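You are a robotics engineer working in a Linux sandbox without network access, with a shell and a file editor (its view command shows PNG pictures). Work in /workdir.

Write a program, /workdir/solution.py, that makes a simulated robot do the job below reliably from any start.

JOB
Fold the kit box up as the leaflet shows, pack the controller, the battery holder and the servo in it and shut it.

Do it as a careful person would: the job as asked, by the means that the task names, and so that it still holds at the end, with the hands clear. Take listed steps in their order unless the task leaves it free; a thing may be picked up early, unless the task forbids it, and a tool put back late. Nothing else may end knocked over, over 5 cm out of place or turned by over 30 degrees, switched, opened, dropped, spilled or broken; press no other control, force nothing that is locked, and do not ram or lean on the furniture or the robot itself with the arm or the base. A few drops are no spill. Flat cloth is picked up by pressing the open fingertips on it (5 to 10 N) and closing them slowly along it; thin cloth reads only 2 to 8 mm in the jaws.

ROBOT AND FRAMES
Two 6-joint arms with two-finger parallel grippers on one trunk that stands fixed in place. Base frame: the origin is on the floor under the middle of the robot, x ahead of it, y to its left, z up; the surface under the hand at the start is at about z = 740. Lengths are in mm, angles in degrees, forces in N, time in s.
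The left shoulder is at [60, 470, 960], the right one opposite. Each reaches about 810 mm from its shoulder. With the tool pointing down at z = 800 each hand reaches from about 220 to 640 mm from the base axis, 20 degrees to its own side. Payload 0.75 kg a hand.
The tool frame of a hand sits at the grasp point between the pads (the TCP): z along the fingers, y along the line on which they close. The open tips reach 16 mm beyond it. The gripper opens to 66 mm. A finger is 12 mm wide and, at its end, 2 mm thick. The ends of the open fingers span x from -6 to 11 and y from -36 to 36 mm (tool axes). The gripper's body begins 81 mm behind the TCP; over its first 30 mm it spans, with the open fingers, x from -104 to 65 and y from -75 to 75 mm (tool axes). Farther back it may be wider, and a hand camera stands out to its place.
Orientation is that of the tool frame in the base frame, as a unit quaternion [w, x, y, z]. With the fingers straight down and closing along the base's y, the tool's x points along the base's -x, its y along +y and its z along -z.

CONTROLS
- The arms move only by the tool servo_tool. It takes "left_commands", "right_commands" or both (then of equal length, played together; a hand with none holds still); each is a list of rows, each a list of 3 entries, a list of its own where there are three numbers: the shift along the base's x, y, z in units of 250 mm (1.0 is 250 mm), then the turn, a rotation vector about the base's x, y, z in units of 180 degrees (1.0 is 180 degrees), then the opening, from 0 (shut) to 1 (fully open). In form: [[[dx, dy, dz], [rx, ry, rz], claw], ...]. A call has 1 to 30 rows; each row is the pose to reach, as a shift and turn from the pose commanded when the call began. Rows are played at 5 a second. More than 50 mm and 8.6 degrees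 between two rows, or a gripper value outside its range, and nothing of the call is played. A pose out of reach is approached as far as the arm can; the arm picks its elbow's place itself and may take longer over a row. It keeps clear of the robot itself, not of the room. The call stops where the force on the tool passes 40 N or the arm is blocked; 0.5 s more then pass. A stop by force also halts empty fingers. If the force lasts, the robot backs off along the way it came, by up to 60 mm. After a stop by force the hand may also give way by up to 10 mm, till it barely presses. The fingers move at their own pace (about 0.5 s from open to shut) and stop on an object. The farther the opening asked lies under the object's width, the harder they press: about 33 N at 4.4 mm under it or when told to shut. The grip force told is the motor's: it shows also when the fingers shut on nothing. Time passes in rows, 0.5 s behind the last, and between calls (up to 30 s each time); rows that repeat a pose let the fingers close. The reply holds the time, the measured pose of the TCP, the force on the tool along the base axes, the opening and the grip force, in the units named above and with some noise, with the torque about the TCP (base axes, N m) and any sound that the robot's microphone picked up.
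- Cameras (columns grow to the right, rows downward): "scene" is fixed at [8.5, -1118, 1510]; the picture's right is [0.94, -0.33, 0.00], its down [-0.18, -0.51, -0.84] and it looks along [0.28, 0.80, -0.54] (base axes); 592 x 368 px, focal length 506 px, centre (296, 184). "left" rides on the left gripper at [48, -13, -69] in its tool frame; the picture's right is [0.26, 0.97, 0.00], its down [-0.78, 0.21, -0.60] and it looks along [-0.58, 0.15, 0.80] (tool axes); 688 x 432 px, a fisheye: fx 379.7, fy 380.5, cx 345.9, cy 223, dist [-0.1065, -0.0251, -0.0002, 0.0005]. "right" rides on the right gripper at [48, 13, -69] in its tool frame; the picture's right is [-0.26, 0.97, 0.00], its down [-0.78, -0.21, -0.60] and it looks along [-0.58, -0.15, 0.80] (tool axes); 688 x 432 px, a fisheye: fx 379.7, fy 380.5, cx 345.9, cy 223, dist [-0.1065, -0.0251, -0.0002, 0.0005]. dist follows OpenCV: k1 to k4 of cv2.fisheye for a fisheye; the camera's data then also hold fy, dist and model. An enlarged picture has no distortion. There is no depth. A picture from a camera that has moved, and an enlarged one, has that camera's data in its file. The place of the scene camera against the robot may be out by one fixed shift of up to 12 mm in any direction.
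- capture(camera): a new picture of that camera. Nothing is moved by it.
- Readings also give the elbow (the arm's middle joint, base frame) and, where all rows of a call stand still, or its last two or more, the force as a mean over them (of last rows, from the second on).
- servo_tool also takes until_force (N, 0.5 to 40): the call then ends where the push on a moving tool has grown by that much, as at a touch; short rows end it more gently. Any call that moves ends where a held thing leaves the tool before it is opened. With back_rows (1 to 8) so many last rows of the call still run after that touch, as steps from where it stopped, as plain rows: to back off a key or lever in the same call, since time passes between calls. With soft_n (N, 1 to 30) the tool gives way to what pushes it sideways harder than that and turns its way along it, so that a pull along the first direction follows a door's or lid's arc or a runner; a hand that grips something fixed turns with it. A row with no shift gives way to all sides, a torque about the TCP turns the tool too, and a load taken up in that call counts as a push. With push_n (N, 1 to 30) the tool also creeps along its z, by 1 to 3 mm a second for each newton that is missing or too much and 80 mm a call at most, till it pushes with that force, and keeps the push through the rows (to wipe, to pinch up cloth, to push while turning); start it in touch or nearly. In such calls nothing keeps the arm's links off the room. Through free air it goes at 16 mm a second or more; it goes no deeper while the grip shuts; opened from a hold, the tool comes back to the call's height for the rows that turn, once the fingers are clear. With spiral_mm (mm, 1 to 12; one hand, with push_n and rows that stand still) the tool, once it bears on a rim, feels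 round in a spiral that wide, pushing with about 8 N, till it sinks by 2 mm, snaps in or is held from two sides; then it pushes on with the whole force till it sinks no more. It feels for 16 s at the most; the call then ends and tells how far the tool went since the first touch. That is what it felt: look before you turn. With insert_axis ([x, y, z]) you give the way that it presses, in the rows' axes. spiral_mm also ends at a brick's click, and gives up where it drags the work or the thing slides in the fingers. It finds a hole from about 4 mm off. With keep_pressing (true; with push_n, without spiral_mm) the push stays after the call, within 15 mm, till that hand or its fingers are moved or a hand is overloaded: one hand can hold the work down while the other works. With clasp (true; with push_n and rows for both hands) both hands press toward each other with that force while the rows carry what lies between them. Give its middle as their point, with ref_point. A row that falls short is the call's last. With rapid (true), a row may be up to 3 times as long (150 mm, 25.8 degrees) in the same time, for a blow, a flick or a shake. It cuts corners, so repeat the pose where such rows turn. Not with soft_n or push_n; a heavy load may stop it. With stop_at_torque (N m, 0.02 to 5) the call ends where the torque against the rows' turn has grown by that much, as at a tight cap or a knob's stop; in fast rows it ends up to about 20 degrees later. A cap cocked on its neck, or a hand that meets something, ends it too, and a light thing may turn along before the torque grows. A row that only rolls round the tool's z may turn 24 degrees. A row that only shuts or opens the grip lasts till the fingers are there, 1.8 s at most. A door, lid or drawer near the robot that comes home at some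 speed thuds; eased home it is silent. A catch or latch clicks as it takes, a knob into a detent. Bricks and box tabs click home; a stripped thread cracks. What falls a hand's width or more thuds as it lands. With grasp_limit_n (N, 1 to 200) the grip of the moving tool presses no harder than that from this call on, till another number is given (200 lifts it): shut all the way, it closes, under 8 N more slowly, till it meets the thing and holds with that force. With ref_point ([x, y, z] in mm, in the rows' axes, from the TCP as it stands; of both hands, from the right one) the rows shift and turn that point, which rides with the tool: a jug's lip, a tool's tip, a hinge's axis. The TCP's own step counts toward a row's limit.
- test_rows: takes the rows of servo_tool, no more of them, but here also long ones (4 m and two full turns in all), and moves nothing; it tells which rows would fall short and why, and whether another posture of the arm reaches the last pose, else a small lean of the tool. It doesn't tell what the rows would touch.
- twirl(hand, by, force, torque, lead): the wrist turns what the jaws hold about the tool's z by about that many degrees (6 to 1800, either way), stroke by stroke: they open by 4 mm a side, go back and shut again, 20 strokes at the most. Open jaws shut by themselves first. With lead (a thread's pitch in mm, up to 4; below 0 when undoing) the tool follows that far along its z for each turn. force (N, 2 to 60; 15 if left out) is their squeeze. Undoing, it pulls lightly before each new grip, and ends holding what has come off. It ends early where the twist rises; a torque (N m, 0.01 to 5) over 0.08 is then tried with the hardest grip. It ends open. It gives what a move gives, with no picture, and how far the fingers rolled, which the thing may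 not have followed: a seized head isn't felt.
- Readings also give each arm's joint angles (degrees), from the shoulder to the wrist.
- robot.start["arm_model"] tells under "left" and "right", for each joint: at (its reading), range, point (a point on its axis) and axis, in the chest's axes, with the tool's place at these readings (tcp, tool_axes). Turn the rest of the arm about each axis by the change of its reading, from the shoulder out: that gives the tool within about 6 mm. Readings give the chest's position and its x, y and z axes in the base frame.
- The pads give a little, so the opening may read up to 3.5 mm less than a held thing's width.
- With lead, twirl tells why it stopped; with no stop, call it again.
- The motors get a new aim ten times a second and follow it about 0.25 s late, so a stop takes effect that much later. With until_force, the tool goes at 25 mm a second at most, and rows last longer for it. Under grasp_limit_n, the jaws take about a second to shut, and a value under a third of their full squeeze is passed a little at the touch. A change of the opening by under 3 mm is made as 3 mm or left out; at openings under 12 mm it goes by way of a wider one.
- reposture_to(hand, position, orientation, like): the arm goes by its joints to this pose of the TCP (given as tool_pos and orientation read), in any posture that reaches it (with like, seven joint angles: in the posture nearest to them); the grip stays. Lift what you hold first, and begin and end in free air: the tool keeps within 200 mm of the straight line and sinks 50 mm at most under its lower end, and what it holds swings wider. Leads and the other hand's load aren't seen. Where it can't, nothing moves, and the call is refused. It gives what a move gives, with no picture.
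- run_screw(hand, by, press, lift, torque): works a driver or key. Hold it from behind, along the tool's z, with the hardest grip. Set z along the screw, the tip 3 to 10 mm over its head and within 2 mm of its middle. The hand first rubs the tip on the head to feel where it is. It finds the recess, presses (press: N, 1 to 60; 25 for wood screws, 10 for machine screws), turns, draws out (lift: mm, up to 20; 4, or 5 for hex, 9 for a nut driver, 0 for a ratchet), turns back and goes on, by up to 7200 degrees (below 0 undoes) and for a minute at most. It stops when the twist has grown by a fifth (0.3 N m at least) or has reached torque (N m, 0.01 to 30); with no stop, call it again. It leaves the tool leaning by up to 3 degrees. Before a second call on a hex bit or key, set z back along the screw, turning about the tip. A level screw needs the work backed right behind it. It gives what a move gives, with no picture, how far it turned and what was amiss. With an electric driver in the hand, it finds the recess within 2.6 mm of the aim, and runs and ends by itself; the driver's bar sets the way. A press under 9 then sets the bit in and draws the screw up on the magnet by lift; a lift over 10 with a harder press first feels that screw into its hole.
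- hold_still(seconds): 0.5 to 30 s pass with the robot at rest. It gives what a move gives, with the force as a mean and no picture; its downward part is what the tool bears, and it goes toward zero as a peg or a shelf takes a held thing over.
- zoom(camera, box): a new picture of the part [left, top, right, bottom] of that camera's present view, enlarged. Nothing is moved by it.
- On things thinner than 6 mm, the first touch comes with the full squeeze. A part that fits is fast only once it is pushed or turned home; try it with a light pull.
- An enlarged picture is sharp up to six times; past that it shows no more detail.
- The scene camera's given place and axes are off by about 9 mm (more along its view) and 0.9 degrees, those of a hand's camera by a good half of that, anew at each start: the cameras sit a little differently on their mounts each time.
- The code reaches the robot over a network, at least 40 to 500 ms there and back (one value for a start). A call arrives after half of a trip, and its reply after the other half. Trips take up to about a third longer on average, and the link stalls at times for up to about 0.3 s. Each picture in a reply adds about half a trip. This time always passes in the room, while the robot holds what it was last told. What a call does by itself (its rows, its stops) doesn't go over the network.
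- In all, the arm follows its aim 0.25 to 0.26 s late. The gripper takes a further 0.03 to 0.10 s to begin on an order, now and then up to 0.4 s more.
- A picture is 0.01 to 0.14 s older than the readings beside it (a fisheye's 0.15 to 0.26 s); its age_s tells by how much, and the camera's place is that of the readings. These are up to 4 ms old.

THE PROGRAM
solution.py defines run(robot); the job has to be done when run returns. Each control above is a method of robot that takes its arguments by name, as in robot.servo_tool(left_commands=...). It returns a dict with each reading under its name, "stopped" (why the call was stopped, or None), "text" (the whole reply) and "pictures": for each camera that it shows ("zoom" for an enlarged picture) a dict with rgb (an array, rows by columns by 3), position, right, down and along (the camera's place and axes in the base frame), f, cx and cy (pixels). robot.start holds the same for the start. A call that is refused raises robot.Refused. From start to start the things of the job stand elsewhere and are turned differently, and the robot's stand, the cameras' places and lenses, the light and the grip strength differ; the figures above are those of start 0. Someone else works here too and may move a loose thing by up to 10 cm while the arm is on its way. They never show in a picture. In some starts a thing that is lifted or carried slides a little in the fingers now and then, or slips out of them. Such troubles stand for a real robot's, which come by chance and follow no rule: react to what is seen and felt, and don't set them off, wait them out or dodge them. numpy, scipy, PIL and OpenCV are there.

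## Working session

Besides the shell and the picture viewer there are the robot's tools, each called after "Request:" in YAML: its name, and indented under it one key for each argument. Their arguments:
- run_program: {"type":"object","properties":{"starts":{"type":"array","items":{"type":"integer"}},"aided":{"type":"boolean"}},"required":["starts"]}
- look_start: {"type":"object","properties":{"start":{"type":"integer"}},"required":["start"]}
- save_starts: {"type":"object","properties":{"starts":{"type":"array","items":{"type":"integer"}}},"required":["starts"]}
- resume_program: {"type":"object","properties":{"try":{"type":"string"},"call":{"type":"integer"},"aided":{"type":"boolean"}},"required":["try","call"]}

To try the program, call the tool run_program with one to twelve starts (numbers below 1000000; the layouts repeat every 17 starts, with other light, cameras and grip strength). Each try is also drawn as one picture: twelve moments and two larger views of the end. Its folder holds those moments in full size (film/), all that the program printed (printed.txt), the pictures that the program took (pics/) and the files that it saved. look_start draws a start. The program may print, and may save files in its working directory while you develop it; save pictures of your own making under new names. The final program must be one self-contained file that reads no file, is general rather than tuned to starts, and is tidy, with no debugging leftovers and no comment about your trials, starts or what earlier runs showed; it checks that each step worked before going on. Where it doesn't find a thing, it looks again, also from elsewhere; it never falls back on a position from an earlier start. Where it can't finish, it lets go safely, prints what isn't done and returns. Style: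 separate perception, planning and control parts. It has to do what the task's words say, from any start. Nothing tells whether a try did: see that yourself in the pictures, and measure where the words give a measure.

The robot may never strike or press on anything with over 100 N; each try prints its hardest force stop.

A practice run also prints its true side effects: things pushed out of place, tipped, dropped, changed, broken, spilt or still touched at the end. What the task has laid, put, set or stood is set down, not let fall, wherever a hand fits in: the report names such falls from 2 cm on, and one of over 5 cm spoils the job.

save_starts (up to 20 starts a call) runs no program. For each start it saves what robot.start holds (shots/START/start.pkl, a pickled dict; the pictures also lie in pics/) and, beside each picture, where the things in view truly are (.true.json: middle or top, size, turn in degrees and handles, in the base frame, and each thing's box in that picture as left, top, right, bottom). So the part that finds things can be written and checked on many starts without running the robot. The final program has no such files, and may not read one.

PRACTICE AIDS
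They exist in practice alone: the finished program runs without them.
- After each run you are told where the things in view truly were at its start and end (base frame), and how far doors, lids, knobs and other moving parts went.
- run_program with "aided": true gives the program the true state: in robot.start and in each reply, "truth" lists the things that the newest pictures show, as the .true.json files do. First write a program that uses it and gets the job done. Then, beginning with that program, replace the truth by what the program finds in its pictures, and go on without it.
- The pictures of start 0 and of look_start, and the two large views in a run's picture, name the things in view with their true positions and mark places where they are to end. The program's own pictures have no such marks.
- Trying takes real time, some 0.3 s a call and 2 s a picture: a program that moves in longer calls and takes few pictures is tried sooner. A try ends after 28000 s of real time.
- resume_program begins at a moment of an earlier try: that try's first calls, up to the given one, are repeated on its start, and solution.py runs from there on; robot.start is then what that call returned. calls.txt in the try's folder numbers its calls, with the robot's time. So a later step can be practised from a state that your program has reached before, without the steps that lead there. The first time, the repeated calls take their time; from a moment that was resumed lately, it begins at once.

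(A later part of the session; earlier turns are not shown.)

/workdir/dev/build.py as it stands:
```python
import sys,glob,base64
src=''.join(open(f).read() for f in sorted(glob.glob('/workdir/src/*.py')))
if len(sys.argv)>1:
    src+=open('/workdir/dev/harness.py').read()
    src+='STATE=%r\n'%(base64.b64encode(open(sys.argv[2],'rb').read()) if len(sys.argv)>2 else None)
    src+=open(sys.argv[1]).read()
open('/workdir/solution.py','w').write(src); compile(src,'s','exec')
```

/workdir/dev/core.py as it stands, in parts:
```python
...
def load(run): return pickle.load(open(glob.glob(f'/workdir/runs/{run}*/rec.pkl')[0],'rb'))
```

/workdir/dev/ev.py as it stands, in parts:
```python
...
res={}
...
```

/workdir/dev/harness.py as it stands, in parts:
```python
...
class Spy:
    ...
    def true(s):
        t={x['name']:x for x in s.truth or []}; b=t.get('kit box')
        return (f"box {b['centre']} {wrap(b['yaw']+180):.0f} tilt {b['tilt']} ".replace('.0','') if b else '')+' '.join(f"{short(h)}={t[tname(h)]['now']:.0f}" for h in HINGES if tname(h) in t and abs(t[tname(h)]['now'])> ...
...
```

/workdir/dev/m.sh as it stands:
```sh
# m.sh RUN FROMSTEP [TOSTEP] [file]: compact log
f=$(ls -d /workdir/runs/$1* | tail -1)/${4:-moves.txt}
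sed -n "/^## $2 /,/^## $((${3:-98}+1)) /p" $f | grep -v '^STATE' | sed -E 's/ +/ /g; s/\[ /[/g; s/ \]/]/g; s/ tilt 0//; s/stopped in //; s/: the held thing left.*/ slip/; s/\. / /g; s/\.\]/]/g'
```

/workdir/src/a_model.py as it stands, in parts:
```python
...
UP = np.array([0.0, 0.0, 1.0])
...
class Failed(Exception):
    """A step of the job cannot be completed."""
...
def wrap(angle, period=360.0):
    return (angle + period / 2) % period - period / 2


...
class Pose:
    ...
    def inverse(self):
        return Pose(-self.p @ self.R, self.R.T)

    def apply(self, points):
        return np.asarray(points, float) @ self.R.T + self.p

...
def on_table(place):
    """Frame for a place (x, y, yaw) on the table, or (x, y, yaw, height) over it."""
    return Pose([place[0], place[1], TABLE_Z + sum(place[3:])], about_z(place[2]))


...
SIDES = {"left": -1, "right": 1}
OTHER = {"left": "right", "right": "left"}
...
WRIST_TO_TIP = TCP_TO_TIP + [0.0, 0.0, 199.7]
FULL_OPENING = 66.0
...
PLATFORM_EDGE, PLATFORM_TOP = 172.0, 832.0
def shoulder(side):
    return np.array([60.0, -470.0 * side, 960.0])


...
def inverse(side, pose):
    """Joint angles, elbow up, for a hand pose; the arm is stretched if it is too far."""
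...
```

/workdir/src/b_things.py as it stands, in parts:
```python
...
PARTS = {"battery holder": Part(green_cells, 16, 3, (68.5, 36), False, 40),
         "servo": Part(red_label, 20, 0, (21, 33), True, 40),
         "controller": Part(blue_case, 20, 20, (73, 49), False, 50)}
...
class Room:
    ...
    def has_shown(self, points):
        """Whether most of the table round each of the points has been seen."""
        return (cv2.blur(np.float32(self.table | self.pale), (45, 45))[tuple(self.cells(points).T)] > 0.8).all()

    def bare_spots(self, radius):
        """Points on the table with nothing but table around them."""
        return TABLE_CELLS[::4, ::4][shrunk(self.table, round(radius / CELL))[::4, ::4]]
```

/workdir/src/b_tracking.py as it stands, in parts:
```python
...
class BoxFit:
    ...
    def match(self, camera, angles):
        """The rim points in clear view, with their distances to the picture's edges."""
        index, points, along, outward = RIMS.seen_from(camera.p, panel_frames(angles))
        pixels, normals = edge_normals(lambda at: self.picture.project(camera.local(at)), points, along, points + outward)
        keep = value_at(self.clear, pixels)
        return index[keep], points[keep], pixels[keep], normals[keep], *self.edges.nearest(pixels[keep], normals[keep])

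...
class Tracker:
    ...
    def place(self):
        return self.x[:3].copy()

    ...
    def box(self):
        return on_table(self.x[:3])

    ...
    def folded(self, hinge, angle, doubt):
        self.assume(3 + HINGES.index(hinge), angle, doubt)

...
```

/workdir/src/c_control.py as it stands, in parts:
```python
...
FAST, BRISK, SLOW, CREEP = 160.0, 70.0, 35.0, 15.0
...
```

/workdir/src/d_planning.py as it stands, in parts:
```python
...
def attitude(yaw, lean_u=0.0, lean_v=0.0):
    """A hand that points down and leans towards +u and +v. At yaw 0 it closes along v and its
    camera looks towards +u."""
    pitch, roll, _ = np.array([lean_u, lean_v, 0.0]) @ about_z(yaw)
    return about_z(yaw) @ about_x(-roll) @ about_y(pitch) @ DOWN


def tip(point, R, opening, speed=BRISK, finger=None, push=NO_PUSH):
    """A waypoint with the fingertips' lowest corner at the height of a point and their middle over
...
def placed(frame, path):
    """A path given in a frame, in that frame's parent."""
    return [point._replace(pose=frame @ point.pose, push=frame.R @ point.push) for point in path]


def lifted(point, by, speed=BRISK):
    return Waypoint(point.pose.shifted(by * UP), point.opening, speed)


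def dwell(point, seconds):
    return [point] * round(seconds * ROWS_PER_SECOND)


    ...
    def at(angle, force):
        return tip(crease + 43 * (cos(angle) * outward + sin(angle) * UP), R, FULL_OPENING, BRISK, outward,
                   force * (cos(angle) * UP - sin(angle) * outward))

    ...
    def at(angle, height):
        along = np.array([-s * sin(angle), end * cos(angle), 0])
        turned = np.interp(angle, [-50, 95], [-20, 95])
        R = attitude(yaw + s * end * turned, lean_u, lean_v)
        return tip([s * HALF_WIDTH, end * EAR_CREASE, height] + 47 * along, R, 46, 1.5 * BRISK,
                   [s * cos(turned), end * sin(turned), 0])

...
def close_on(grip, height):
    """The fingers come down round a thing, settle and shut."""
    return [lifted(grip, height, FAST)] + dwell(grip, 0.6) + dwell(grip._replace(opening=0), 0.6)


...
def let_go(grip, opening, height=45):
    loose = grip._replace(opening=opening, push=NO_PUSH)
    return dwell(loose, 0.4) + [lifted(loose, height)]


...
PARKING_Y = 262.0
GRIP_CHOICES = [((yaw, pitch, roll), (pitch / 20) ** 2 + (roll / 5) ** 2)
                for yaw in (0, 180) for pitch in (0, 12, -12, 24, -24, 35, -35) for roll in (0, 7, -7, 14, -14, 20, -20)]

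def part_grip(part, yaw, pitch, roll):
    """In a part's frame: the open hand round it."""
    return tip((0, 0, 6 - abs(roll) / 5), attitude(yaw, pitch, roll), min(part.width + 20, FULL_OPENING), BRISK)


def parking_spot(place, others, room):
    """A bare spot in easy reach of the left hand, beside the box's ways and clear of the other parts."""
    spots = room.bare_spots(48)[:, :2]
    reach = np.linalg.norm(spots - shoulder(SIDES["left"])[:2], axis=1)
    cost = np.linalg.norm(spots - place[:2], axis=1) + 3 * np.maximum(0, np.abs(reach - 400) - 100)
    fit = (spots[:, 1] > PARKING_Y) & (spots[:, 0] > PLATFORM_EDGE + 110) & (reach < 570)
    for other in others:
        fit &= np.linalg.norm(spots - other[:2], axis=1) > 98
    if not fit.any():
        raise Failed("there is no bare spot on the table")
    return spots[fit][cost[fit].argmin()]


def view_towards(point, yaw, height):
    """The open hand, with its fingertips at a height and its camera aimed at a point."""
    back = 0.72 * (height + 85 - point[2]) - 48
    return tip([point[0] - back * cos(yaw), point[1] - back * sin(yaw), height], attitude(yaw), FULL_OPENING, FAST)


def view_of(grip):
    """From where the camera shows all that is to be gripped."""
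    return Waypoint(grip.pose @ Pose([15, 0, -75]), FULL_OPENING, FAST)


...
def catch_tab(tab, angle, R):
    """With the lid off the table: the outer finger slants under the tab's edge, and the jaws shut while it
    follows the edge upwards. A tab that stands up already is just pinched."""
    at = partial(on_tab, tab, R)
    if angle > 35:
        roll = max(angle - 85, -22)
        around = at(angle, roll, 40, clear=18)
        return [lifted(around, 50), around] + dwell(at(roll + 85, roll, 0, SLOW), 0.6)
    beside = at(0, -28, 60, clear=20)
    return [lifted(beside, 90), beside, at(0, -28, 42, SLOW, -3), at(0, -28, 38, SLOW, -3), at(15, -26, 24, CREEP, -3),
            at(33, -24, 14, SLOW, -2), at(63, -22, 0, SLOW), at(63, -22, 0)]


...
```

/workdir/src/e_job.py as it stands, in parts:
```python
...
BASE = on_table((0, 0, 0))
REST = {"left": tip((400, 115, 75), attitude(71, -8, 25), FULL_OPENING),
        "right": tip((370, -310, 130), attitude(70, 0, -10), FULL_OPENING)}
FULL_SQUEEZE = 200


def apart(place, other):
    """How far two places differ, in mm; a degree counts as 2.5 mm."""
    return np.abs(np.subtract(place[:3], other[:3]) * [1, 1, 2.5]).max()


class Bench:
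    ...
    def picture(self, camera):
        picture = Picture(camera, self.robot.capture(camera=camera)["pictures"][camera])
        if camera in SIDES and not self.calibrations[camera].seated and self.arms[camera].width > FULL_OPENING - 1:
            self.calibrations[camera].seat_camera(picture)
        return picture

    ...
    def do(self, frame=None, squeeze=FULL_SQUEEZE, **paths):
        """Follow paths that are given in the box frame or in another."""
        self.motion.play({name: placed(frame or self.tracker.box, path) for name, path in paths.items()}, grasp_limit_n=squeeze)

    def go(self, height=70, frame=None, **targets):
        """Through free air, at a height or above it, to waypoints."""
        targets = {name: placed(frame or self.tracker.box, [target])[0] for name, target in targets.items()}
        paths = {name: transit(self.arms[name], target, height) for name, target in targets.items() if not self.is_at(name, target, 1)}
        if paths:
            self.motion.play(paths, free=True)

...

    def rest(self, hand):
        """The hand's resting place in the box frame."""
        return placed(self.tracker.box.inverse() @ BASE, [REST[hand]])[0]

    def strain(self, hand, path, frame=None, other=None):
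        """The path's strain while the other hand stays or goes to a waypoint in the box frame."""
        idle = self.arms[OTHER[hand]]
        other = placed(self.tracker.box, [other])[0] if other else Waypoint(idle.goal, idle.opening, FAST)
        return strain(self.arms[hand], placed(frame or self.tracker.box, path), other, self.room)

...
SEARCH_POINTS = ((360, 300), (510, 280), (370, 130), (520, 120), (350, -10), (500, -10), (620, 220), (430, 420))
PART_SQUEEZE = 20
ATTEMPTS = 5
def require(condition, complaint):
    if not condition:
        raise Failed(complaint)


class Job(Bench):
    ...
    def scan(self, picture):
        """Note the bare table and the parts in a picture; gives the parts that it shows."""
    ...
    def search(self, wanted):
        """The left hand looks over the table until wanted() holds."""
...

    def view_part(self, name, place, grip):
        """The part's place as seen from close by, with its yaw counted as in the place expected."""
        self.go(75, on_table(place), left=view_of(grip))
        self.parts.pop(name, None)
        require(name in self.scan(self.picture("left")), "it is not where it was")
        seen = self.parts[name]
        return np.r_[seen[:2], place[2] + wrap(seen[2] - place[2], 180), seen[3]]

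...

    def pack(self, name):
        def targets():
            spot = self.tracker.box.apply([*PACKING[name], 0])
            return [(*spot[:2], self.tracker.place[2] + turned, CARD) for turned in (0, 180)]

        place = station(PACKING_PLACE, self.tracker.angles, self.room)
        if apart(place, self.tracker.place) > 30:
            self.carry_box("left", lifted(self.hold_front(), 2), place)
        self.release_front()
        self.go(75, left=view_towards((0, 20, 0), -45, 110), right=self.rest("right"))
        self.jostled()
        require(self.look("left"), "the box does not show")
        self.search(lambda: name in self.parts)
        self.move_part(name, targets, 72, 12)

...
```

```bash
cd /workdir && cat dev/harness.py; cat dev/mont.py; python3 dev/mont.py 2 1 runs/072_start33/c001_scene.jpg runs/072_start33/c030_left.jpg runs/072_start33/c040_left.jpg runs/072_start33/c036_left.jpg; ls runs/072_start33/pics | grep png | tr '\n' ' '
```

```text
import pickle, base64, traceback, sys, types, time
np.set_printoptions(precision=1, suppress=True, linewidth=200)
def tname(n): return 'kit box '+{'front':'front wall','top':'wall top','inner':'inner wall','back':'back wall','flap':'lid flap'}.get(n,n.replace('far','left').replace('near','right').replace('wing','lid wing'))
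def short(n): return ''.join(w[0] for w in n.split()) if ' ' in n else n
_log=open('log.txt','w'); _ml=open('moves.txt','w')
def log(*a): print(*a,file=_log,flush=True); print(*a,file=_ml,flush=True)
STD=('stopped','text','t','truth','pictures','chest position','chest axes','taken')
PICS=[]; LOOKS=[]; J=[None]
class Spy:
    def __init__(s,robot): s.n=0; s.t=0; s.attach(robot); s.scene={**robot.start['pictures']['scene'],'rgb':np.zeros((4,4,3))}
    def attach(s,robot): s.r=robot; s.start=robot.start; s.Refused=robot.Refused; s.truth=robot.start.get('truth')
    def __getstate__(s): return dict(n=s.n,t=s.t,scene=s.scene)
    def __setstate__(s,d): s.__dict__.update(d)
    def __getattr__(s,name):
        if name.startswith('__'): raise AttributeError(name)
        def f(**kw):
            r=getattr(s.r,name)(**kw); s.n+=1; s.truth=r.get('truth'); s.t=r.get('t',s.t)
            if 'left_force' in r: s.lastr=r
            odd=[f'{k}: {v}' for k,v in r.items() if k not in STD and not k.startswith(('left_','right_')) and 'joints allow' not in k and 'times' not in k and not k.startswith('stop') and 'mean' not in k]
            if r['stopped'] or odd: log('  !!',s.n,(r['stopped'] or '')[:110],str(odd)[:200])
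            for c,p in r['pictures'].items(): PICS.append((s.n,kw.get('camera'),p,s.truth)); cv2.imwrite(f'c{s.n:03d}_{c}.jpg',p['rgb'][...,::-1])
            return r
        return f
    def true(s):
        t={x['name']:x for x in s.truth or []}; b=t.get('kit box')
        return (f"box {b['centre']} {wrap(b['yaw']+180):.0f} tilt {b['tilt']} ".replace('.0','') if b else '')+' '.join(f"{short(h)}={t[tname(h)]['now']:.0f}" for h in HINGES if tname(h) in t and abs(t[tname(h)]['now'])>1.5)
    def snap(s,label,at=(0,0,25),size=330):
        pic=Picture('scene',s.scene); d=pic.told.local(J[0].tracker.box.apply(at)); u,v=pic.project(d); w=size/2*pic.focal[0]/d[2]
        s.zoom(camera='scene',box=[int(max(0,u-w)),int(max(0,v-w*.62)),int(min(592,u+w)),int(min(368,v+w*.62))]); log(f'[{s.n}] snap {label}:',s.true())
    def cam(s,c,label=''): s.capture(camera=c); log(f'[{s.n}] cam {label}:',s.true())
_m=types.ModuleType('kit'); sys.modules['kit']=_m
def register():
    for k,v in list(globals().items()):
        if isinstance(v,type) and v.__module__==Pose.__init__.__module__ or isinstance(v,type) and issubclass(v,tuple) and hasattr(v,'_fields'):
            v.__module__='kit'; setattr(_m,k,v)
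_update=Tracker.update
def _upd(s,picture,*a,**k):
    before=(s.x.copy(),s.P.copy()); t0=time.process_time(); ok=_update(s,picture,*a,**k); r=J[0].robot; t={x['name']:x for x in r.truth or []}; b=t.get('kit box')
    LOOKS.append(dict(n=r.n,x=before[0],P=before[1],after=s.x.copy(),ok=ok,sense=J[0].arms[picture.camera].sense,push=J[0].arms[picture.camera].push))
    log(f'[{r.n}] look {picture.camera[0]} {"ok" if ok else "FAIL"} {s.sighting.count} {s.sighting.support:.2f}',s.place,('T%d,%d,%d'%(*b['centre'][:2],wrap(b['yaw']+180)) if b else ''),' '.join(f"{short(h)}={a:.0f}"+('?' if s.doubt(h)>3 else '')+(f"/{t[tname(h)]['now']:.0f}" if tname(h) in t else '') for i,(h,a) in enumerate(s.angles.items()) if before[1][3+i,3+i]>4 or (tname(h) in t and abs(t[tname(h)]['now']-a)>3)))
    return ok
Tracker.update=_upd
_rows=Arm.rows; SAMP={}
def _r(s,samples): SAMP.setdefault(s.name,[]).extend(samples); return _rows(s,samples)
Arm.rows=_r
_play=Motion.play; MOVES=[]
def _p(s,paths,free=False,**o):
    SAMP.clear()
    try: return _play(s,paths,free,**o)
    finally:
        B=J[0].tracker.box; r=s.robot
        MOVES.append(dict(n=r.n,x=J[0].tracker.x.copy(),s={n:[(p.p,p.R,g) for p,g,_ in SAMP.get(n,[(a.goal,a.opening,0)])] for n,a in s.arms.items()}))
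        for n in paths:
            a=s.arms[n]; print(f'  {r.n} t{r.t:.0f} {n[0]}{"~" if free else " "}',B.local(a.pose.p).round().astype(int),'e',(a.pose.p-a.goal.p)@B.R,'F',(a.force@B.R).round().astype(int),f'w{a.width:.1f}',f"{getattr(r,'__dict__').get('lastr',{}).get(n+'_finger_force',0):.0f}N",file=_ml,flush=True)
Motion.play=_p
def save(name):
    j=J[0]; pickle.dump(j,open(f'state_{name}.pkl','wb')); log('STATE',name,'call',j.robot.n,'t',j.robot.t)
def run(robot):
    register()
    if STATE: j=pickle.loads(base64.b64decode(STATE)); j.robot.attach(robot)
    else: j=Job(Spy(robot))
    J[0]=j; T=j.tracker
    if len(T.x)<3+len(HINGES)+2*len(Calibration.SPREAD):
        T.x=np.insert(T.x,3,0); T.P=np.insert(np.insert(T.P,3,0,0),3,0,1); T.P[3,3]=.01; T.parts={n:slice(v.start+1,v.stop+1) for n,v in T.parts.items()}
    try: exp(j,j.robot)
    except Exception: log(*[f"{f.name}:{f.lineno}" for f in traceback.extract_tb(sys.exc_info()[2])[2:]],repr(sys.exc_info()[1])[:200])
    pickle.dump(dict(pics=PICS,looks=LOOKS,moves=MOVES,cal=j.calibrations),open('rec.pkl','wb'))
def todo(j,a=0,b=99,retry=False):
    for k,(title,step) in list(enumerate(j.steps()))[a:b]:
        log('##',k,title)
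        if retry: assert j.attempt(title,step)
        else: step()
        save(str(k+1))
    log('END',j.robot.true())
_scan=Job.scan
def _sc(s,picture):
    seen=_scan(s,picture); t={x['name']:x for x in s.robot.truth or []}
    if seen: print(f'[{s.robot.n}] scan',*[f"{n[:4]}{p[:3].round().astype(int)}"+('/%d,%d,%d'%(*t[n]['centre'][:2],wrap(t[n]['yaw']+90*(n=='servo'),180)) if n in t else '') for n,p in seen.items()],file=_ml,flush=True)
    return seen
Job.scan=_sc
import os; os.system("rm -f /tmp/a.png")
import sys,cv2,numpy as np
cols=int(sys.argv[1]); sc=float(sys.argv[2]); ims=[cv2.imread(f) for f in sys.argv[3:]]
h=max(i.shape[0] for i in ims); w=max(i.shape[1] for i in ims); o=[]
for i,f in zip(ims,sys.argv[3:]):
    c=np.zeros((h,w,3),np.uint8); c[:i.shape[0],:i.shape[1]]=i
    c=cv2.resize(c,None,fx=sc,fy=sc,interpolation=cv2.INTER_AREA if sc<1 else cv2.INTER_CUBIC)
    cv2.putText(c,f.split('/')[-1][:-4],(3,14),0,0.5,(0,255,255),1); o.append(c)
while len(o)%cols: o.append(o[0]*0)
cv2.imwrite('/tmp/a.png',np.vstack([np.hstack(o[i:i+cols]) for i in range(0,len(o),cols)]))
000_left.png 000_right.png 000_scene.png 001_scene.png 003_left.png 004_right.png 007_left.png 008_right.png 010_left.png 011_right.png 014_left.png 016_left.png 019_left.png 025_left.png 028_left.png 034_left.png 037_left.png 045_left.png 046_right.png 049_left.png 058_left.png 059_right.png 062_left.png 068_left.png 069_right.png 073_left.png 078_left.png 079_right.png 082_left.png 087_left.png 088_right.png 
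```

View /tmp/a.png

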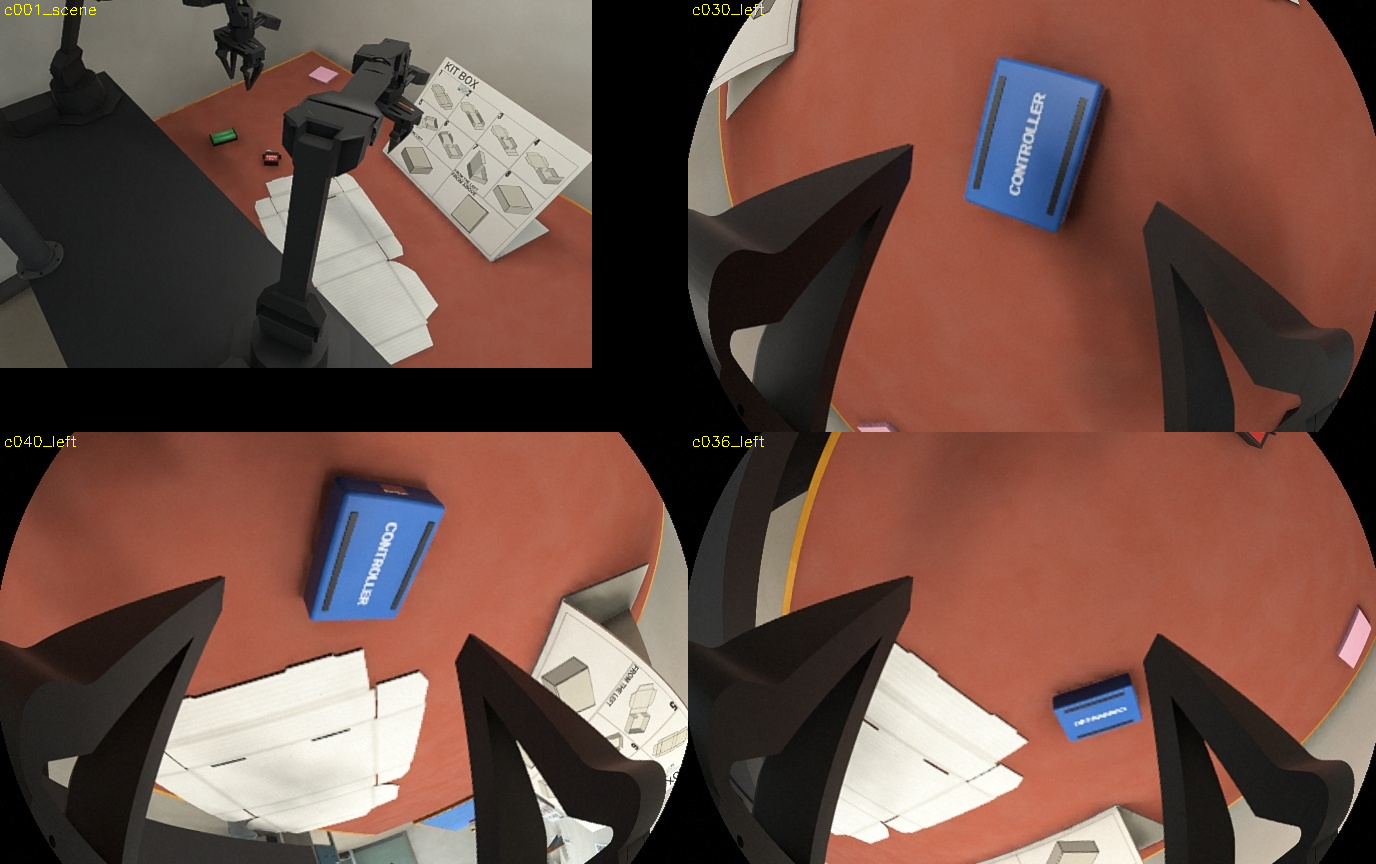

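```bash
cd /workdir && cat dev/core.py | head -30; sed -n 1,40p dev/dry2.py; cat > /tmp/g1.py <<'E'
import sys,json,pickle,glob
sys.path.insert(0,'/workdir/dev')
exec(''.join(open(f).read() for f in sorted(glob.glob('/workdir/src/*.py'))))
GC=[((yaw, pitch, roll), (pitch / 20) ** 2 + (roll / 5) ** 2) for yaw in (0, 180) for pitch in (0, 12, -12, 24, -24, 35, -35) for roll in (0, 5, -5, 10, -10)]
for s in range(17):
    things={}
    for f in glob.glob(f'/workdir/shots/{s}/**/*.true.json',recursive=True):
        d=json.load(open(f))
        for t in (d if isinstance(d,list) else d.get('things',[])): things[t['name']]=t
    out=[]
    for n,part in PARTS.items():
        if n not in things: out.append(n[:4]+' ?'); continue
        t=things[n]; place=(*t['centre'][:2],t['yaw']+90*(n=='servo'),0)
        row=f"{n[:4]} {place[0]:.0f},{place[1]:.0f}"
        for hand,side in SIDES.items():
            def c(ch):
                p=(on_table(place)@part_grip(part,*ch[0]).pose); q=inverse(side,p); reach=np.linalg.norm(p.apply(-WRIST_TO_TIP)-shoulder(side))
                return ch[1]+(np.maximum(0,[(reach-490)/22,(30-q[4])/6,(q[4]-108)/4,(abs(q[5])-150)/3])**2).sum(),ch[0],reach
            b=min(map(c,GC))
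            if hand=='left' and b[0]<2: break
            row+=f" {hand[0]}{b[0]:.0f}{b[1][1:]}r{b[2]:.0f}"
        out.append(row)
    print(s,' | '.join(out))
E
python3 /tmp/g1.py
```

```text
import glob,pickle,sys,types
for f in sorted(glob.glob('/workdir/src/*.py')): exec(compile(open(f).read(),f,'exec'))
sys.modules['kit']=sys.modules[__name__]
np.set_printoptions(precision=2,suppress=True,linewidth=200,floatmode='fixed')
import os; os.system('rm -f /tmp/a.png')
def load(run): return pickle.load(open(glob.glob(f'/workdir/runs/{run}*/rec.pkl')[0],'rb'))
# offline dry run of the whole job: python3 dry2.py [-v] starts...
from core import *
import core,inspect,json,time
V='-v' in sys.argv
def box_points(j):
    fr=panel_frames(j.tracker.angles); names=list(PANELS)
    return j.tracker.box.apply(np.vstack([fr[n].apply(RIMS.points[RIMS.panel==k]) for k,n in enumerate(names)])),np.concatenate([[n]*(RIMS.panel==k).sum() for k,n in enumerate(names)])
def play(s,paths,free=False,**o):
    sm={n:a.sample(paths[n]) if n in paths else [(a.goal,a.opening,a.push)] for n,a in s.arms.items()}; N=max(map(len,sm.values())); o=''; pts={}; T[0]+=N/5+.8+.4*free; warn=False
    bp,bn=box_points(j); tree=cKDTree(bp); s.clicks+=1
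    for n,v in sm.items():
        a=s.arms[n]; pts[n]=[p.apply(hand_hull(g)) for p,g,_ in v]
        if n not in paths: continue
        reach=max(np.linalg.norm(p.apply(-WRIST_TO_TIP)-shoulder(SIDES[n])) for p,g,_ in v); Q=np.array([inverse(a.side,p) for p,g,_ in v]); P=np.vstack(pts[n])
        plat=np.maximum(P[:,0]-172,np.abs(P[:,2]-800)-32).min(); body=np.vstack([p[56:] for p in pts[n]]); d,i=tree.query(body)
        w=''
        if reach>(585 if free else 550): w+=' REACH'
        if Q[:,4].min()<18: w+=f' q5={Q[:,4].min():.0f}'
        if Q[:,4].max()>118: w+=f' q5={Q[:,4].max():.0f}'
        if abs(Q[:,5]).max()>160: w+=f' q6={abs(Q[:,5]).max():.0f}'
        if len(Q)>1 and abs(np.diff(Q,axis=0)).max()>28: w+=f' JUMP {abs(np.diff(Q,axis=0)).max():.0f}'
        if plat<20: w+=f' PLAT {plat:.0f}'
        if j.room.clearance(P).min()<0: w+=f' LEAF {j.room.clearance(P).min():.0f}'
        if body[:,2].min()<758: w+=f' TABLE {body[:,2].min()-740:.0f}'
        if V and d.min()<12: w+=f' BOX {bn[i[d.argmin()]]} {d.min():.0f}'
        o+=f' | {n[0]} {reach:.0f}'+w; warn|=bool(w)
        a.goal,a.opening,a.push=v[-1]; a.q=Q[-1]; a.width=44.5 if 40<a.opening<42 else max(a.opening,W[0] if n=='left' else 3)
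    hh=min(cKDTree(pts['left'][min(k,len(pts['left'])-1)]).query(pts['right'][min(k,len(pts['right'])-1)])[0].min() for k in range(N))
    if hh<(20 if 'front' in title or 'lid' in title else 35): o+=f' HANDS {hh:.0f}'; warn=True
    f=[f for f in inspect.stack(0)[1:] if f.function not in('go','do','grip','hold_down','carry_box')][0]
    if V or warn: print(f' {T[0]:.0f}s {f.function}:{f.lineno}{o}')
core.Motion.play=play
class Dry(Job):
    def look(s,h): return True
    def picture(s,c): return None
    def measure(s,h,hand):
        a=s.tracker.angles[h]; a=18 if a<20 else 38 if a<40 else 82 if h=='flap' else 90; s.tracker.folded(h,a,1); return a
    def survey(s):
        s.tracker.moved(np.r_[TR['kit box']['centre'][:2],wrap(TR['kit box']['yaw']+180)],2); s.room.table[45:160,:290]=True; s.room.has_shown=lambda p:True
        if k in LEAF:
0 batt 430,149 | serv 293,199 | cont 559,183 l8(-12, -10)r532 r95(35, -10)r694
1 batt 333,274 | serv 388,103 | cont 532,182 l5(0, 5)r534 r81(-35, 5)r683
2 batt 335,374 | serv 294,249 | cont 461,247
3 batt 555,142 l12(12, 10)r549 r69(-35, 10)r663 | serv 345,71 | cont 292,254
4 batt 304,231 | serv 428,54 | cont 549,128 l5(35, 5)r515 r70(-35, 10)r664
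5 batt 338,175 | serv 453,95 | cont 506,-9 l28(24, -10)r595 r6(35, 0)r530
6 batt 375,138 | serv 282,304 | cont 565,149 l13(-12, 10)r555 r76(-35, 0)r678
7 batt 517,268 | serv 356,290 | cont 344,179
8 batt 294,80 | serv 460,180 | cont 447,92
9 batt 306,254 | serv 540,282 | cont 574,138 l4(-35, 0)r501 r136(35, -10)r740
10 batt 499,377 | serv 282,243 | cont 519,284
11 batt 471,68 l3(-24, 5)r509 r21(-35, -10)r573 | serv 306,-27 l5(0, 5)r536 r0(-12, 0)r471 | cont 323,152
12 batt 296,191 | serv 334,306 | cont 420,188
13 batt 332,142 | serv 419,123 | cont 568,126 l4(-35, 0)r504 r125(24, -10)r730
14 batt 434,233 | serv 321,323 | cont 630,164 l14(-35, 10)r547 r125(-35, -10)r729
15 batt 319,242 | serv 372,62 | cont 482,69 l9(-12, -10)r538 r15(35, 0)r565
16 batt 334,173 | serv 388,7 l7(12, 10)r523 r1(-24, 0)r495 | cont 502,-17 l37(-12, -10)r615 r7(35, 5)r515
```

```bash
cd /workdir; cat > /tmp/d1.py <<'E'
import sys; sys.path.insert(0,'/workdir/dev')
from core import *
for d in sorted(glob.glob('/workdir/runs/0[5-7]*/rec.pkl')):
    try: R=pickle.load(open(d,'rb'))
    except Exception as e: continue
    last={}; out=[]
    mv=R.get('moves',[])
    for n,cam,p,tr in R['pics']:
        for t in tr or []:
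            if 'centre' not in t or t['name'].startswith('kit box '): continue
            c=np.array(t['centre'][:2],float)
            if t['name'] in last:
                n0,c0=last[t['name']]
                if np.linalg.norm(c-c0)>12:
                    near=min([np.linalg.norm(q[0][:2]-c0)+max(0,q[0][2]-800)*10 for m in mv if n0<m['n']<=n for h in m['s'].values() for q in h] or [9999])
                    if near>(250 if t['name']=='kit box' else 50): out.append(f"{t['name']} {n0}-{n} {c0.round()}->{c.round()} near {near:.0f}")
            last[t['name']]=(n,c)
    if out: print(d.split('/')[3],out)
E
python3 /tmp/d1.py 2>&1 | cut -c1-300 | sed 's/\.00//g' | tail -30
```

```text
069_start17 ['battery holder 183-188 [348 117]->[332  11] near 51', 'battery holder 188-201 [332  11]->[336  23] near 64']
070_start17 ['battery holder 183-188 [348 117]->[332  11] near 50']
071_start21 ['servo 180-185 [453 100]->[436 -10] near 57']
071_start28 ['leaflet 1-49 [ 672 -215]->[ 686 -211] near 164', 'servo 203-208 [449 110]->[434  -1] near 50']
071_start39 ['servo 193-198 [450 105]->[433  -4] near 53']
071_start41 ['controller 12-14 [344 179]->[382 212] near 227', 'servo 183-188 [452 104]->[434  -4] near 53']
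072_start19 ['servo 178-183 [459 101]->[434  -8] near 60']
072_start27 ['servo 150-155 [457 111]->[438  -1] near 58']
```

```bash
cd /workdir && python3 - <<'E'
import re
p='src/d_planning.py'; s=open(p).read()
s=s.replace("for roll in (0, 7, -7, 14, -14, 20, -20)]","for roll in (0, 5, -5, 10, -10)]")
s=s.replace("tip((0, 0, 6 - abs(roll) / 5)","tip((0, 0, 6 - 0.4 * abs(roll))")
a=s.index("def parking_spot"); b=s.index("def view_towards")
s=s[:a]+'''def parking_spot(hand, place, others, room):
    """A bare spot, clear of the other parts, for a part that a hand takes from a place. The left hand
    puts it beside the box's ways; the right hand puts it where both reach it."""
    spots = room.bare_spots(48)[:, :2]
    left, right = (np.linalg.norm(spots - shoulder(side)[:2], axis=1) for side in SIDES.values())
    fit, cost = spots[:, 0] > PLATFORM_EDGE + 110, np.maximum(left, right)
    if hand == "left":
        fit &= (spots[:, 1] > PARKING_Y) & (left < 570)
        cost = np.linalg.norm(spots - place[:2], axis=1) + 3 * np.maximum(0, np.abs(left - 400) - 100)
    for other in others:
        fit &= np.linalg.norm(spots - other[:2], axis=1) > 98
    if not fit.any():
        raise Failed("there is no bare spot on the table")
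    return spots[fit][cost[fit].argmin()]


'''+s[b:]
open(p,'w').write(s)
p='src/e_job.py'; s=open(p).read()
a=s.index("    def view_part"); b=s.index("    def pack(")
s=s[:a]+'''    def view_part(self, hand, name, place, grip):
        """The part's place as seen from close by, with its yaw counted as in the place expected."""
        self.go(75, on_table(place), **{hand: view_of(grip)})
        self.parts.pop(name, None)
        require(name in self.scan(self.picture(hand)), "it is not where it was")
        seen = self.parts[name]
        return np.r_[seen[:2], place[2] + wrap(seen[2] - place[2], 180), seen[3]]

    def plan_grip(self, hand, name):
        """Cost and lean of a hand's best grip on a part."""
        there, aside = on_table(self.parts[name]), self.rest(OTHER[hand], ASIDE)
        return min((own + self.strain(hand, [part_grip(PARTS[name], *lean)], there, aside), lean) for lean, own in GRIP_CHOICES)

    def move_part(self, hand, name, targets, height, tolerance):
        """A hand carries a part, with the fingertips at a height, to the one of targets() that
        suits it best, sets it down and sees that it lies there."""
        part = PARTS[name]
        self.go(100, BASE, **{OTHER[hand]: ASIDE[OTHER[hand]]})
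        for _ in range(ATTEMPTS):
            expected, grip = self.parts[name], part_grip(part, *self.plan_grip(hand, name)[1])
            place = self.view_part(hand, name, expected, grip)
            if apart(place, expected) < 25:
                break
        target = min(targets(), key=lambda spot: self.strain(hand, [grip], on_table(spot)))
        held = self.grip(hand, close_on(grip, 50), part.width, on_table(place), PART_SQUEEZE)
        del self.parts[name]
        try:
            self.set_down(hand, part, held, target, height)
        except Failed:
            if self.arms[hand].width > part.width - 4:
                self.set_down(hand, part, held, place, height)
            raise
        require(apart(self.view_part(hand, name, target, grip), target) < tolerance, "it lies askew")

    def set_down(self, hand, part, held, place, height):
        self.go(height, on_table(place), **{hand: lifted(held, 10)})
        require(self.arms[hand].width > part.width - 8, "it has slipped out of the fingers")
        down = dwell(held._replace(speed=SLOW, push=-2 * UP), 0.8)
        self.do(on_table(place), PART_SQUEEZE, **{hand: down + let_go(held, part.width + 10, 25)})

    def clear_away(self, name):
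        """Moves a part that lies where the box is to be folded. If it is too far for the left hand, the right one passes it on."""
        def targets(hand):
            place, others = self.parts[name], [self.parts[other] for other in PARTS if other != name]
            return [(*parking_spot(hand, place, others, self.room), place[2] + turned) for turned in range(-135, 136, 45)]

        self.search(lambda: len(self.parts) == len(PARTS) and self.room.has_shown(SEARCH_POINTS[:2]))
        if self.plan_grip("left", name)[0] > self.plan_grip("right", name)[0] + 12:
            self.move_part("right", name, partial(targets, "right"), 44, 25)
        if self.parts[name][1] < PARKING_Y - 20:
            self.move_part("left", name, partial(targets, "left"), 44, 25)

'''+s[b:]
s=s.replace('self.move_part(name, targets, 72, 12)','self.move_part("left", name, targets, 72, 12)')
s=s.replace('''    def rest(self, hand):
        """The hand's resting place in the box frame."""
        return placed(self.tracker.box.inverse() @ BASE, [REST[hand]])[0]''','''    def rest(self, hand, places=REST):
        """The hand's resting place in the box frame."""
        return placed(self.tracker.box.inverse() @ BASE, [places[hand]])[0]''')
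s=s.replace('''FULL_SQUEEZE = 200
''','''ASIDE = {**REST, "left": tip((330, 280, 150), attitude(-45), FULL_OPENING)}
FULL_SQUEEZE = 200
''')
open(p,'w').write(s)
E
cat runs/072_start19/printed.txt runs/072_start23/printed.txt | cut -c1-200; sh dev/m.sh 072_start19 12 12 | cut -c1-170;  sh dev/m.sh 072_start23 11 12 | cut -c1-170; grep -h '!!' runs/072*/log.txt | grep -v 'left the tool\|click' | cut -c1-200
```

```text
Could not raise one side: it lies flat again.
Could not fold up the near wing: it leans outwards.
Could not fold up the near wing: it leans outwards.
Could not pack the controller: stopped in row 6 (left hand): the held thing left the tool; the commanded pose is now the measured one.
## 12 fold up the near wing
 114 t296 l [-10 84 30] e [0 0.6 1.1] F [-13 12 1] w8.4 28N
 115 t298 l [-2 94 26] e [-1.7 2.9 -0.8] F [11 -16 7] w8.4 28N
 115 t298 r [4 -246 164] e [0.8 -1.1 -0.7] F [-2 -1 -9] w66.1 0N
 116 t300 r~ [-113 -204 167] e [-2.1 1.6 -2.1] F [6 13 0] w62.1 0N
[117] look r ok 140 0.64 [397.2 -45.2 -1.8] T401,-48,-3 back=1
 118 t307 r [-98 -222 105] e [-1.5 -1.1 0.3] F [-4 -2 -11] w7.0 7N
 120 t318 l [1 85 26] e [1.4 2.4 -1.7] F [-1 5 14] w8.7 28N
 120 t318 r [-63 -237 86] e [-0.1 -0.4 -0.6] F [-2 -2 -10] w66.1 0N
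[121] look r ok 119 0.70 [401.4 -43.7 1.6] T406,-49,1 back=4 nw=60/60
 122 t321 l [-5 84 43] e [-2.1 0.6 3.6] F [12 -18 -5] w28.7 0N
 122 t321 r [-86 -235 101] e [-2.2 -0.1 0.1] F [-2 -2 -11] w66.1 0N
 123 t322 l [-12 83 60] e [-1.6 -0.9 2.6] F [10 -17 -6] w48.7 0N
 124 t324 l [-27 82 98] e [-1.5 -1.4 0.3] F [10 -18 -5] w65.8 0N
 125 t326 l~ [-33 155 172] e [-1 -0.1 1.9] F [12 -17 -1] w65.8 0N
 125 t326 r~ [-43 -246 172] e [0.1 0.6 2.5] F [-12 -6 -3] w66.1 0N
[126] look l ok 210 0.90 [404.2 -41.2 1.5] T406,-49,1 
[127] look r ok 170 0.87 [404 -42.4 1.4] T406,-49,1 
 128 t330 l~ [-2 84 69] e [-2.3 0.7 -0.2] F [-5 7 4] w65.8 0N
[129] look l FAIL 34 0.62 [404 -42.4 1.4] T406,-49,1 
 130 t334 l [-2 81 29] e [-1.5 -2 2.4] F [-1 2 5] w8.4 28N
 131 t335 l [0 77 32] e [-0.2 -0.6 1.1] F [-9 16 3] w8.7 28N
 132 t336 l [-1 91 29] e [-0.7 -0.3 -0.2] F [12 -16 10] w8.7 28N
 132 t336 r [-25 -243 173] e [1.6 1.2 3.4] F [-3 -2 3] w66.1 0N
 133 t338 r~ [-98 -199 165] e [-0.1 1.5 -2] F [2 1 3] w40.0 0N
[134] look r ok 114 0.73 [399.9 -48.5 -1] T403,-51,-2 back=4
 135 t341 r [-97 -219 116] e [-0.6 -1.7 1.4] F [-1 3 7] w2.0 28N
 137 t353 l [1 83 28] e [1 0.3 -1.3] F [-3 6 15] w8.4 28N
 137 t353 r [-61 -238 89] e [1.1 -1.1 1.5] F [-1 -1 -10] w66.1 0N
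[138] look r ok 123 0.78 [400.2 -48.5 -1] T404,-55,-2 back=0 nw=93/93
## 13 fold up the flap
## 11 fold up the far wing
 105 t258 l~ [0 84 64] e [-0.2 1.1 -4.3] F [-2 5 2] w65.5 0N
[106] look l FAIL 29 0.67 [399.4 -53.8 -3.5] T404,-58,-3 
 107 t262 l [2 82 30] e [1.6 -0.6 3.7] F [0 -1 7] w8.4 33N
 108 t263 l [8 88 32] e [0.5 1.4 -0.3] F [12 -17 -8] w8.4 33N
 109 t265 l [-13 100 8] e [-13.1 8.3 -22] F [12 -9 -2] w8.4 33N
 109 t265 r [12 -39 161] e [-3.2 -1 -4.3] F [-1 1 -9] w65.5 0N
 110 t268 r~ [111 -195 177] e [-0.3 -0.9 -2.5] F [-17 -12 -3] w59.4 0N
[111] look r ok 144 0.87 [391.1 -35.8 -13.5] T394,-33,-13 back=7
 112 t273 r [97 -223 98] e [0.7 -2.2 -2.4] F [16 10 -5] w3.5 12N
 114 t285 l [-8 88 12] e [-7.9 5.3 -18.5] F [-4 4 4] w8.1 33N
 114 t285 r [62 -237 86] e [-0.4 -0.3 -2.3] F [0 -1 -8] w65.8 0N
[115] look r ok 72 0.84 [390.9 -32.3 -14.7] T392,-33,-14 back=1 fw=92/93
## 12 fold up the near wing
 116 t287 l [-5 69 35] e [0.1 0.5 2.5] F [-13 13 2] w8.4 33N
 117 t289 l [-10 102 8] e [-9.7 10.6 -22.1] F [9 -15 -4] w8.1 33N
 117 t289 r [3 -233 164] e [-1.2 -0.1 -1.4] F [-1 -1 -9] w65.8 0N
 118 t291 r~ [-112 -205 169] e [-1.5 0.2 -0.9] F [5 11 -1] w61.8 0N
[119] look r ok 111 0.56 [396.1 -37.3 -2.4] T400,-31,-2 back=3
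 120 t296 r [-97 -224 99] e [-0.4 -1.7 -1.5] F [-2 -1 -10] w7.2 9N
 122 t308 l [-5 91 13] e [-5.2 8.2 -17] F [-5 8 4] w8.4 33N
 122 t308 r [-63 -237 86] e [-0.4 0.5 -1.2] F [0 -2 -10] w66.1 0N
[123] look r ok 123 0.79 [401.9 -31.9 -0.9] T404,-30,0 back=4 nw=61/60
 124 t310 l [-13 84 28] e [1.3 -0.9 0] F [9 -13 -8] w28.4 0N
 124 t310 r [-77 -241 100] e [0.6 -0.3 -1] F [1 -1 -9] w66.1 0N
 125 t312 l [-17 83 42] e [0.5 -0.1 0.3] F [8 -13 -7] w48.4 0N
 125 t312 r [-79 -243 113] e [0.4 -1.1 -1.9] F [0 -2 -9] w66.1 0N
 126 t313 l [-29 82 81] e [0.6 -0.5 1.4] F [10 -16 -7] w66.1 0N
 127 t316 l~ [-38 142 171] e [1.1 -0.1 1.4] F [12 -14 -2] w66.1 0N
 127 t316 r~ [-33 -260 171] e [0.1 -0.3 0.6] F [-10 -7 -2] w66.1 0N
[128] look l ok 155 0.85 [401.1 -28.2 -0.3] T404,-30,0 
[129] look r ok 185 0.88 [400.9 -29.9 -0.5] T404,-30,0 
 130 t319 l~ [2 83 71] e [1.7 0.2 2.8] F [0 0 5] w66.1 0N
[131] look l ok 52 0.80 [401.2 -29.8 -0.5] T404,-30,0 
 132 t322 l [1 84 29] e [1 0.7 1.8] F [1 -2 6] w8.4 33N
 133 t323 l [0 66 32] e [-0.7 1.5 1.4] F [-9 16 2] w8.4 33N
 134 t325 l [-2 93 28] e [-1.9 2.3 -0.3] F [8 -12 11] w8.4 33N
 134 t325 r [-25 -244 171] e [1.6 0.2 1.1] F [-5 -4 0] w66.1 0N
 135 t327 r~ [-97 -198 169] e [-0 -0.3 0.3] F [1 1 4] w39.7 0N
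[136] look r ok 80 0.58 [397.5 -46.3 -2.4] T400,-43,-1 back=4
 137 t330 r [-96 -216 112] e [0.6 1.3 0.4] F [-1 2 8] w1.7 33N
 139 t342 l [0 83 28] e [0.3 -0.2 -0.7] F [-1 3 15] w8.4 33N
 139 t342 r [-63 -237 85] e [-0.4 0.2 -1.6] F [0 -2 -10] w66.1 0N
[140] look r ok 118 0.75 [397.4 -47.3 -2] T400,-47,-1 back=2 nw=93/93
## 13 fold up the flap
  !! 28 stopped in row 16 (right hand): the force on the tool passed its limit at 40 N (the readings are from after th []
```

```bash
cd /workdir && for d in runs/06[6-9]* runs/07*; do f=$d/moves.txt; [ -f $f ] && python3 - $f <<'E'
import sys,re
L=open(sys.argv[1]).read().split('\n'); step=None; out=[]
for i,l in enumerate(L):
    if l.startswith('##'): step=int(l.split()[1])
    if step in (11,12,13) and 'look r' in l and i+1<len(L) and re.match(r'\s+\d+ t\d+ r ',L[i+1]):
        m=re.search(r'(\[[^\]]*\]) e (\[[^\]]*\]) F .* (w[\d.]+ \d+N)',L[i+1]); res=next((re.search(r'(fw|nw|flap)=\d+\??/(\d+)',x) for x in L[i+2:i+12] if re.search(r'(fw|nw|flap)=\d+\??/(\d+)',x)),None)
        out.append(f"{step}: {m[3]} z{m[1].strip('[]').split()[2]} -> {res[2] if res else '?'}")
if out: print(sys.argv[1].split('/')[1],' | '.join(out))
E
done; python3 dev/mont.py 2 1 runs/072_start19/c117_right.jpg runs/072_start19/c121_right.jpg; grep STATE runs/072_start19/log.txt | sed -n 11,13p;  grep STATE runs/072_start23/log.txt | sed -n 11,13p
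```

```text
068_start1 11: w2.7 26N z118 -> 93 | 12: w2.7 26N z105 -> 93 | 13: w2.3 26N z131 -> 81
069_start17 11: w2.2 27N z123 -> 93 | 12: w6.2 7N z106 -> 93 | 13: w4.3 8N z129 -> 76
069_start22 11: w2.9 24N z121 -> 93 | 12: w2.9 24N z107 -> ?
071_start21 11: w3.8 10N z120 -> 93 | 12: w2.1 33N z103 -> 93 | 13: w5.9 5N z128 -> 81
071_start28 11: w2.4 25N z118 -> 93 | 12: w2.4 25N z106 -> 93 | 13: w2.2 25N z129 -> 81
071_start39 11: w2.0 33N z122 -> 93 | 12: w2.0 33N z107 -> 93 | 13: w3.6 10N z129 -> 78
071_start41 11: w3.6 11N z119 -> 93 | 12: w2.1 33N z108 -> 93 | 13: w2.1 33N z126 -> 81
072_start19 11: w2.0 28N z118 -> 93 | 12: w7.0 7N z105 -> 60 | 12: w2.0 28N z116 -> 93 | 13: w2.3 28N z130 -> 82
072_start23 11: w3.5 12N z98 -> 93 | 12: w7.2 9N z99 -> 60 | 12: w1.7 33N z112 -> 93 | 13: w4.3 7N z127 -> 77
072_start27 11: w6.4 6N z116 -> 93 | 12: w6.2 6N z104 -> 92 | 13: w2.2 30N z128 -> 82
072_start30 11: w2.7 22N z116 -> 93 | 12: w3.4 22N z106 -> 93 | 13: w2.3 22N z129 -> 80
STATE 11 call 102 t 264.8
STATE 12 call 113 t 294.4
STATE 13 call 138 t 352.9
STATE 11 call 104 t 255.9
STATE 12 call 115 t 285.2
STATE 13 call 140 t 341.6
```

View /tmp/a.png

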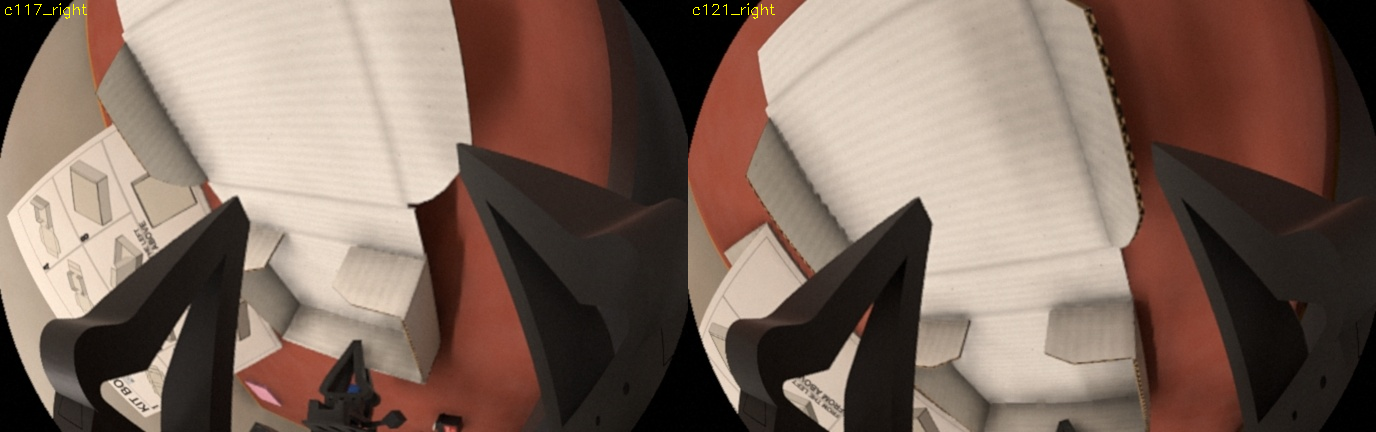

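```bash
cd /workdir && python3 - <<'E'
p='src/d_planning.py'; s=open(p).read()
s=s.replace("at(33, -24, 14, SLOW, -2), at(63, -22, 0, SLOW), at(63, -22, 0)]","at(33, -24, 14, SLOW, -2)] + dwell(at(63, -22, 0, SLOW), 1.2)")
open(p,'w').write(s)
E
echo 'def exp(j,r): todo(j,12,13)' > dev/e2.py; python3 dev/build.py dev/e2.py runs/072_start19/state_12.pkl
```

```text
(no output)
```

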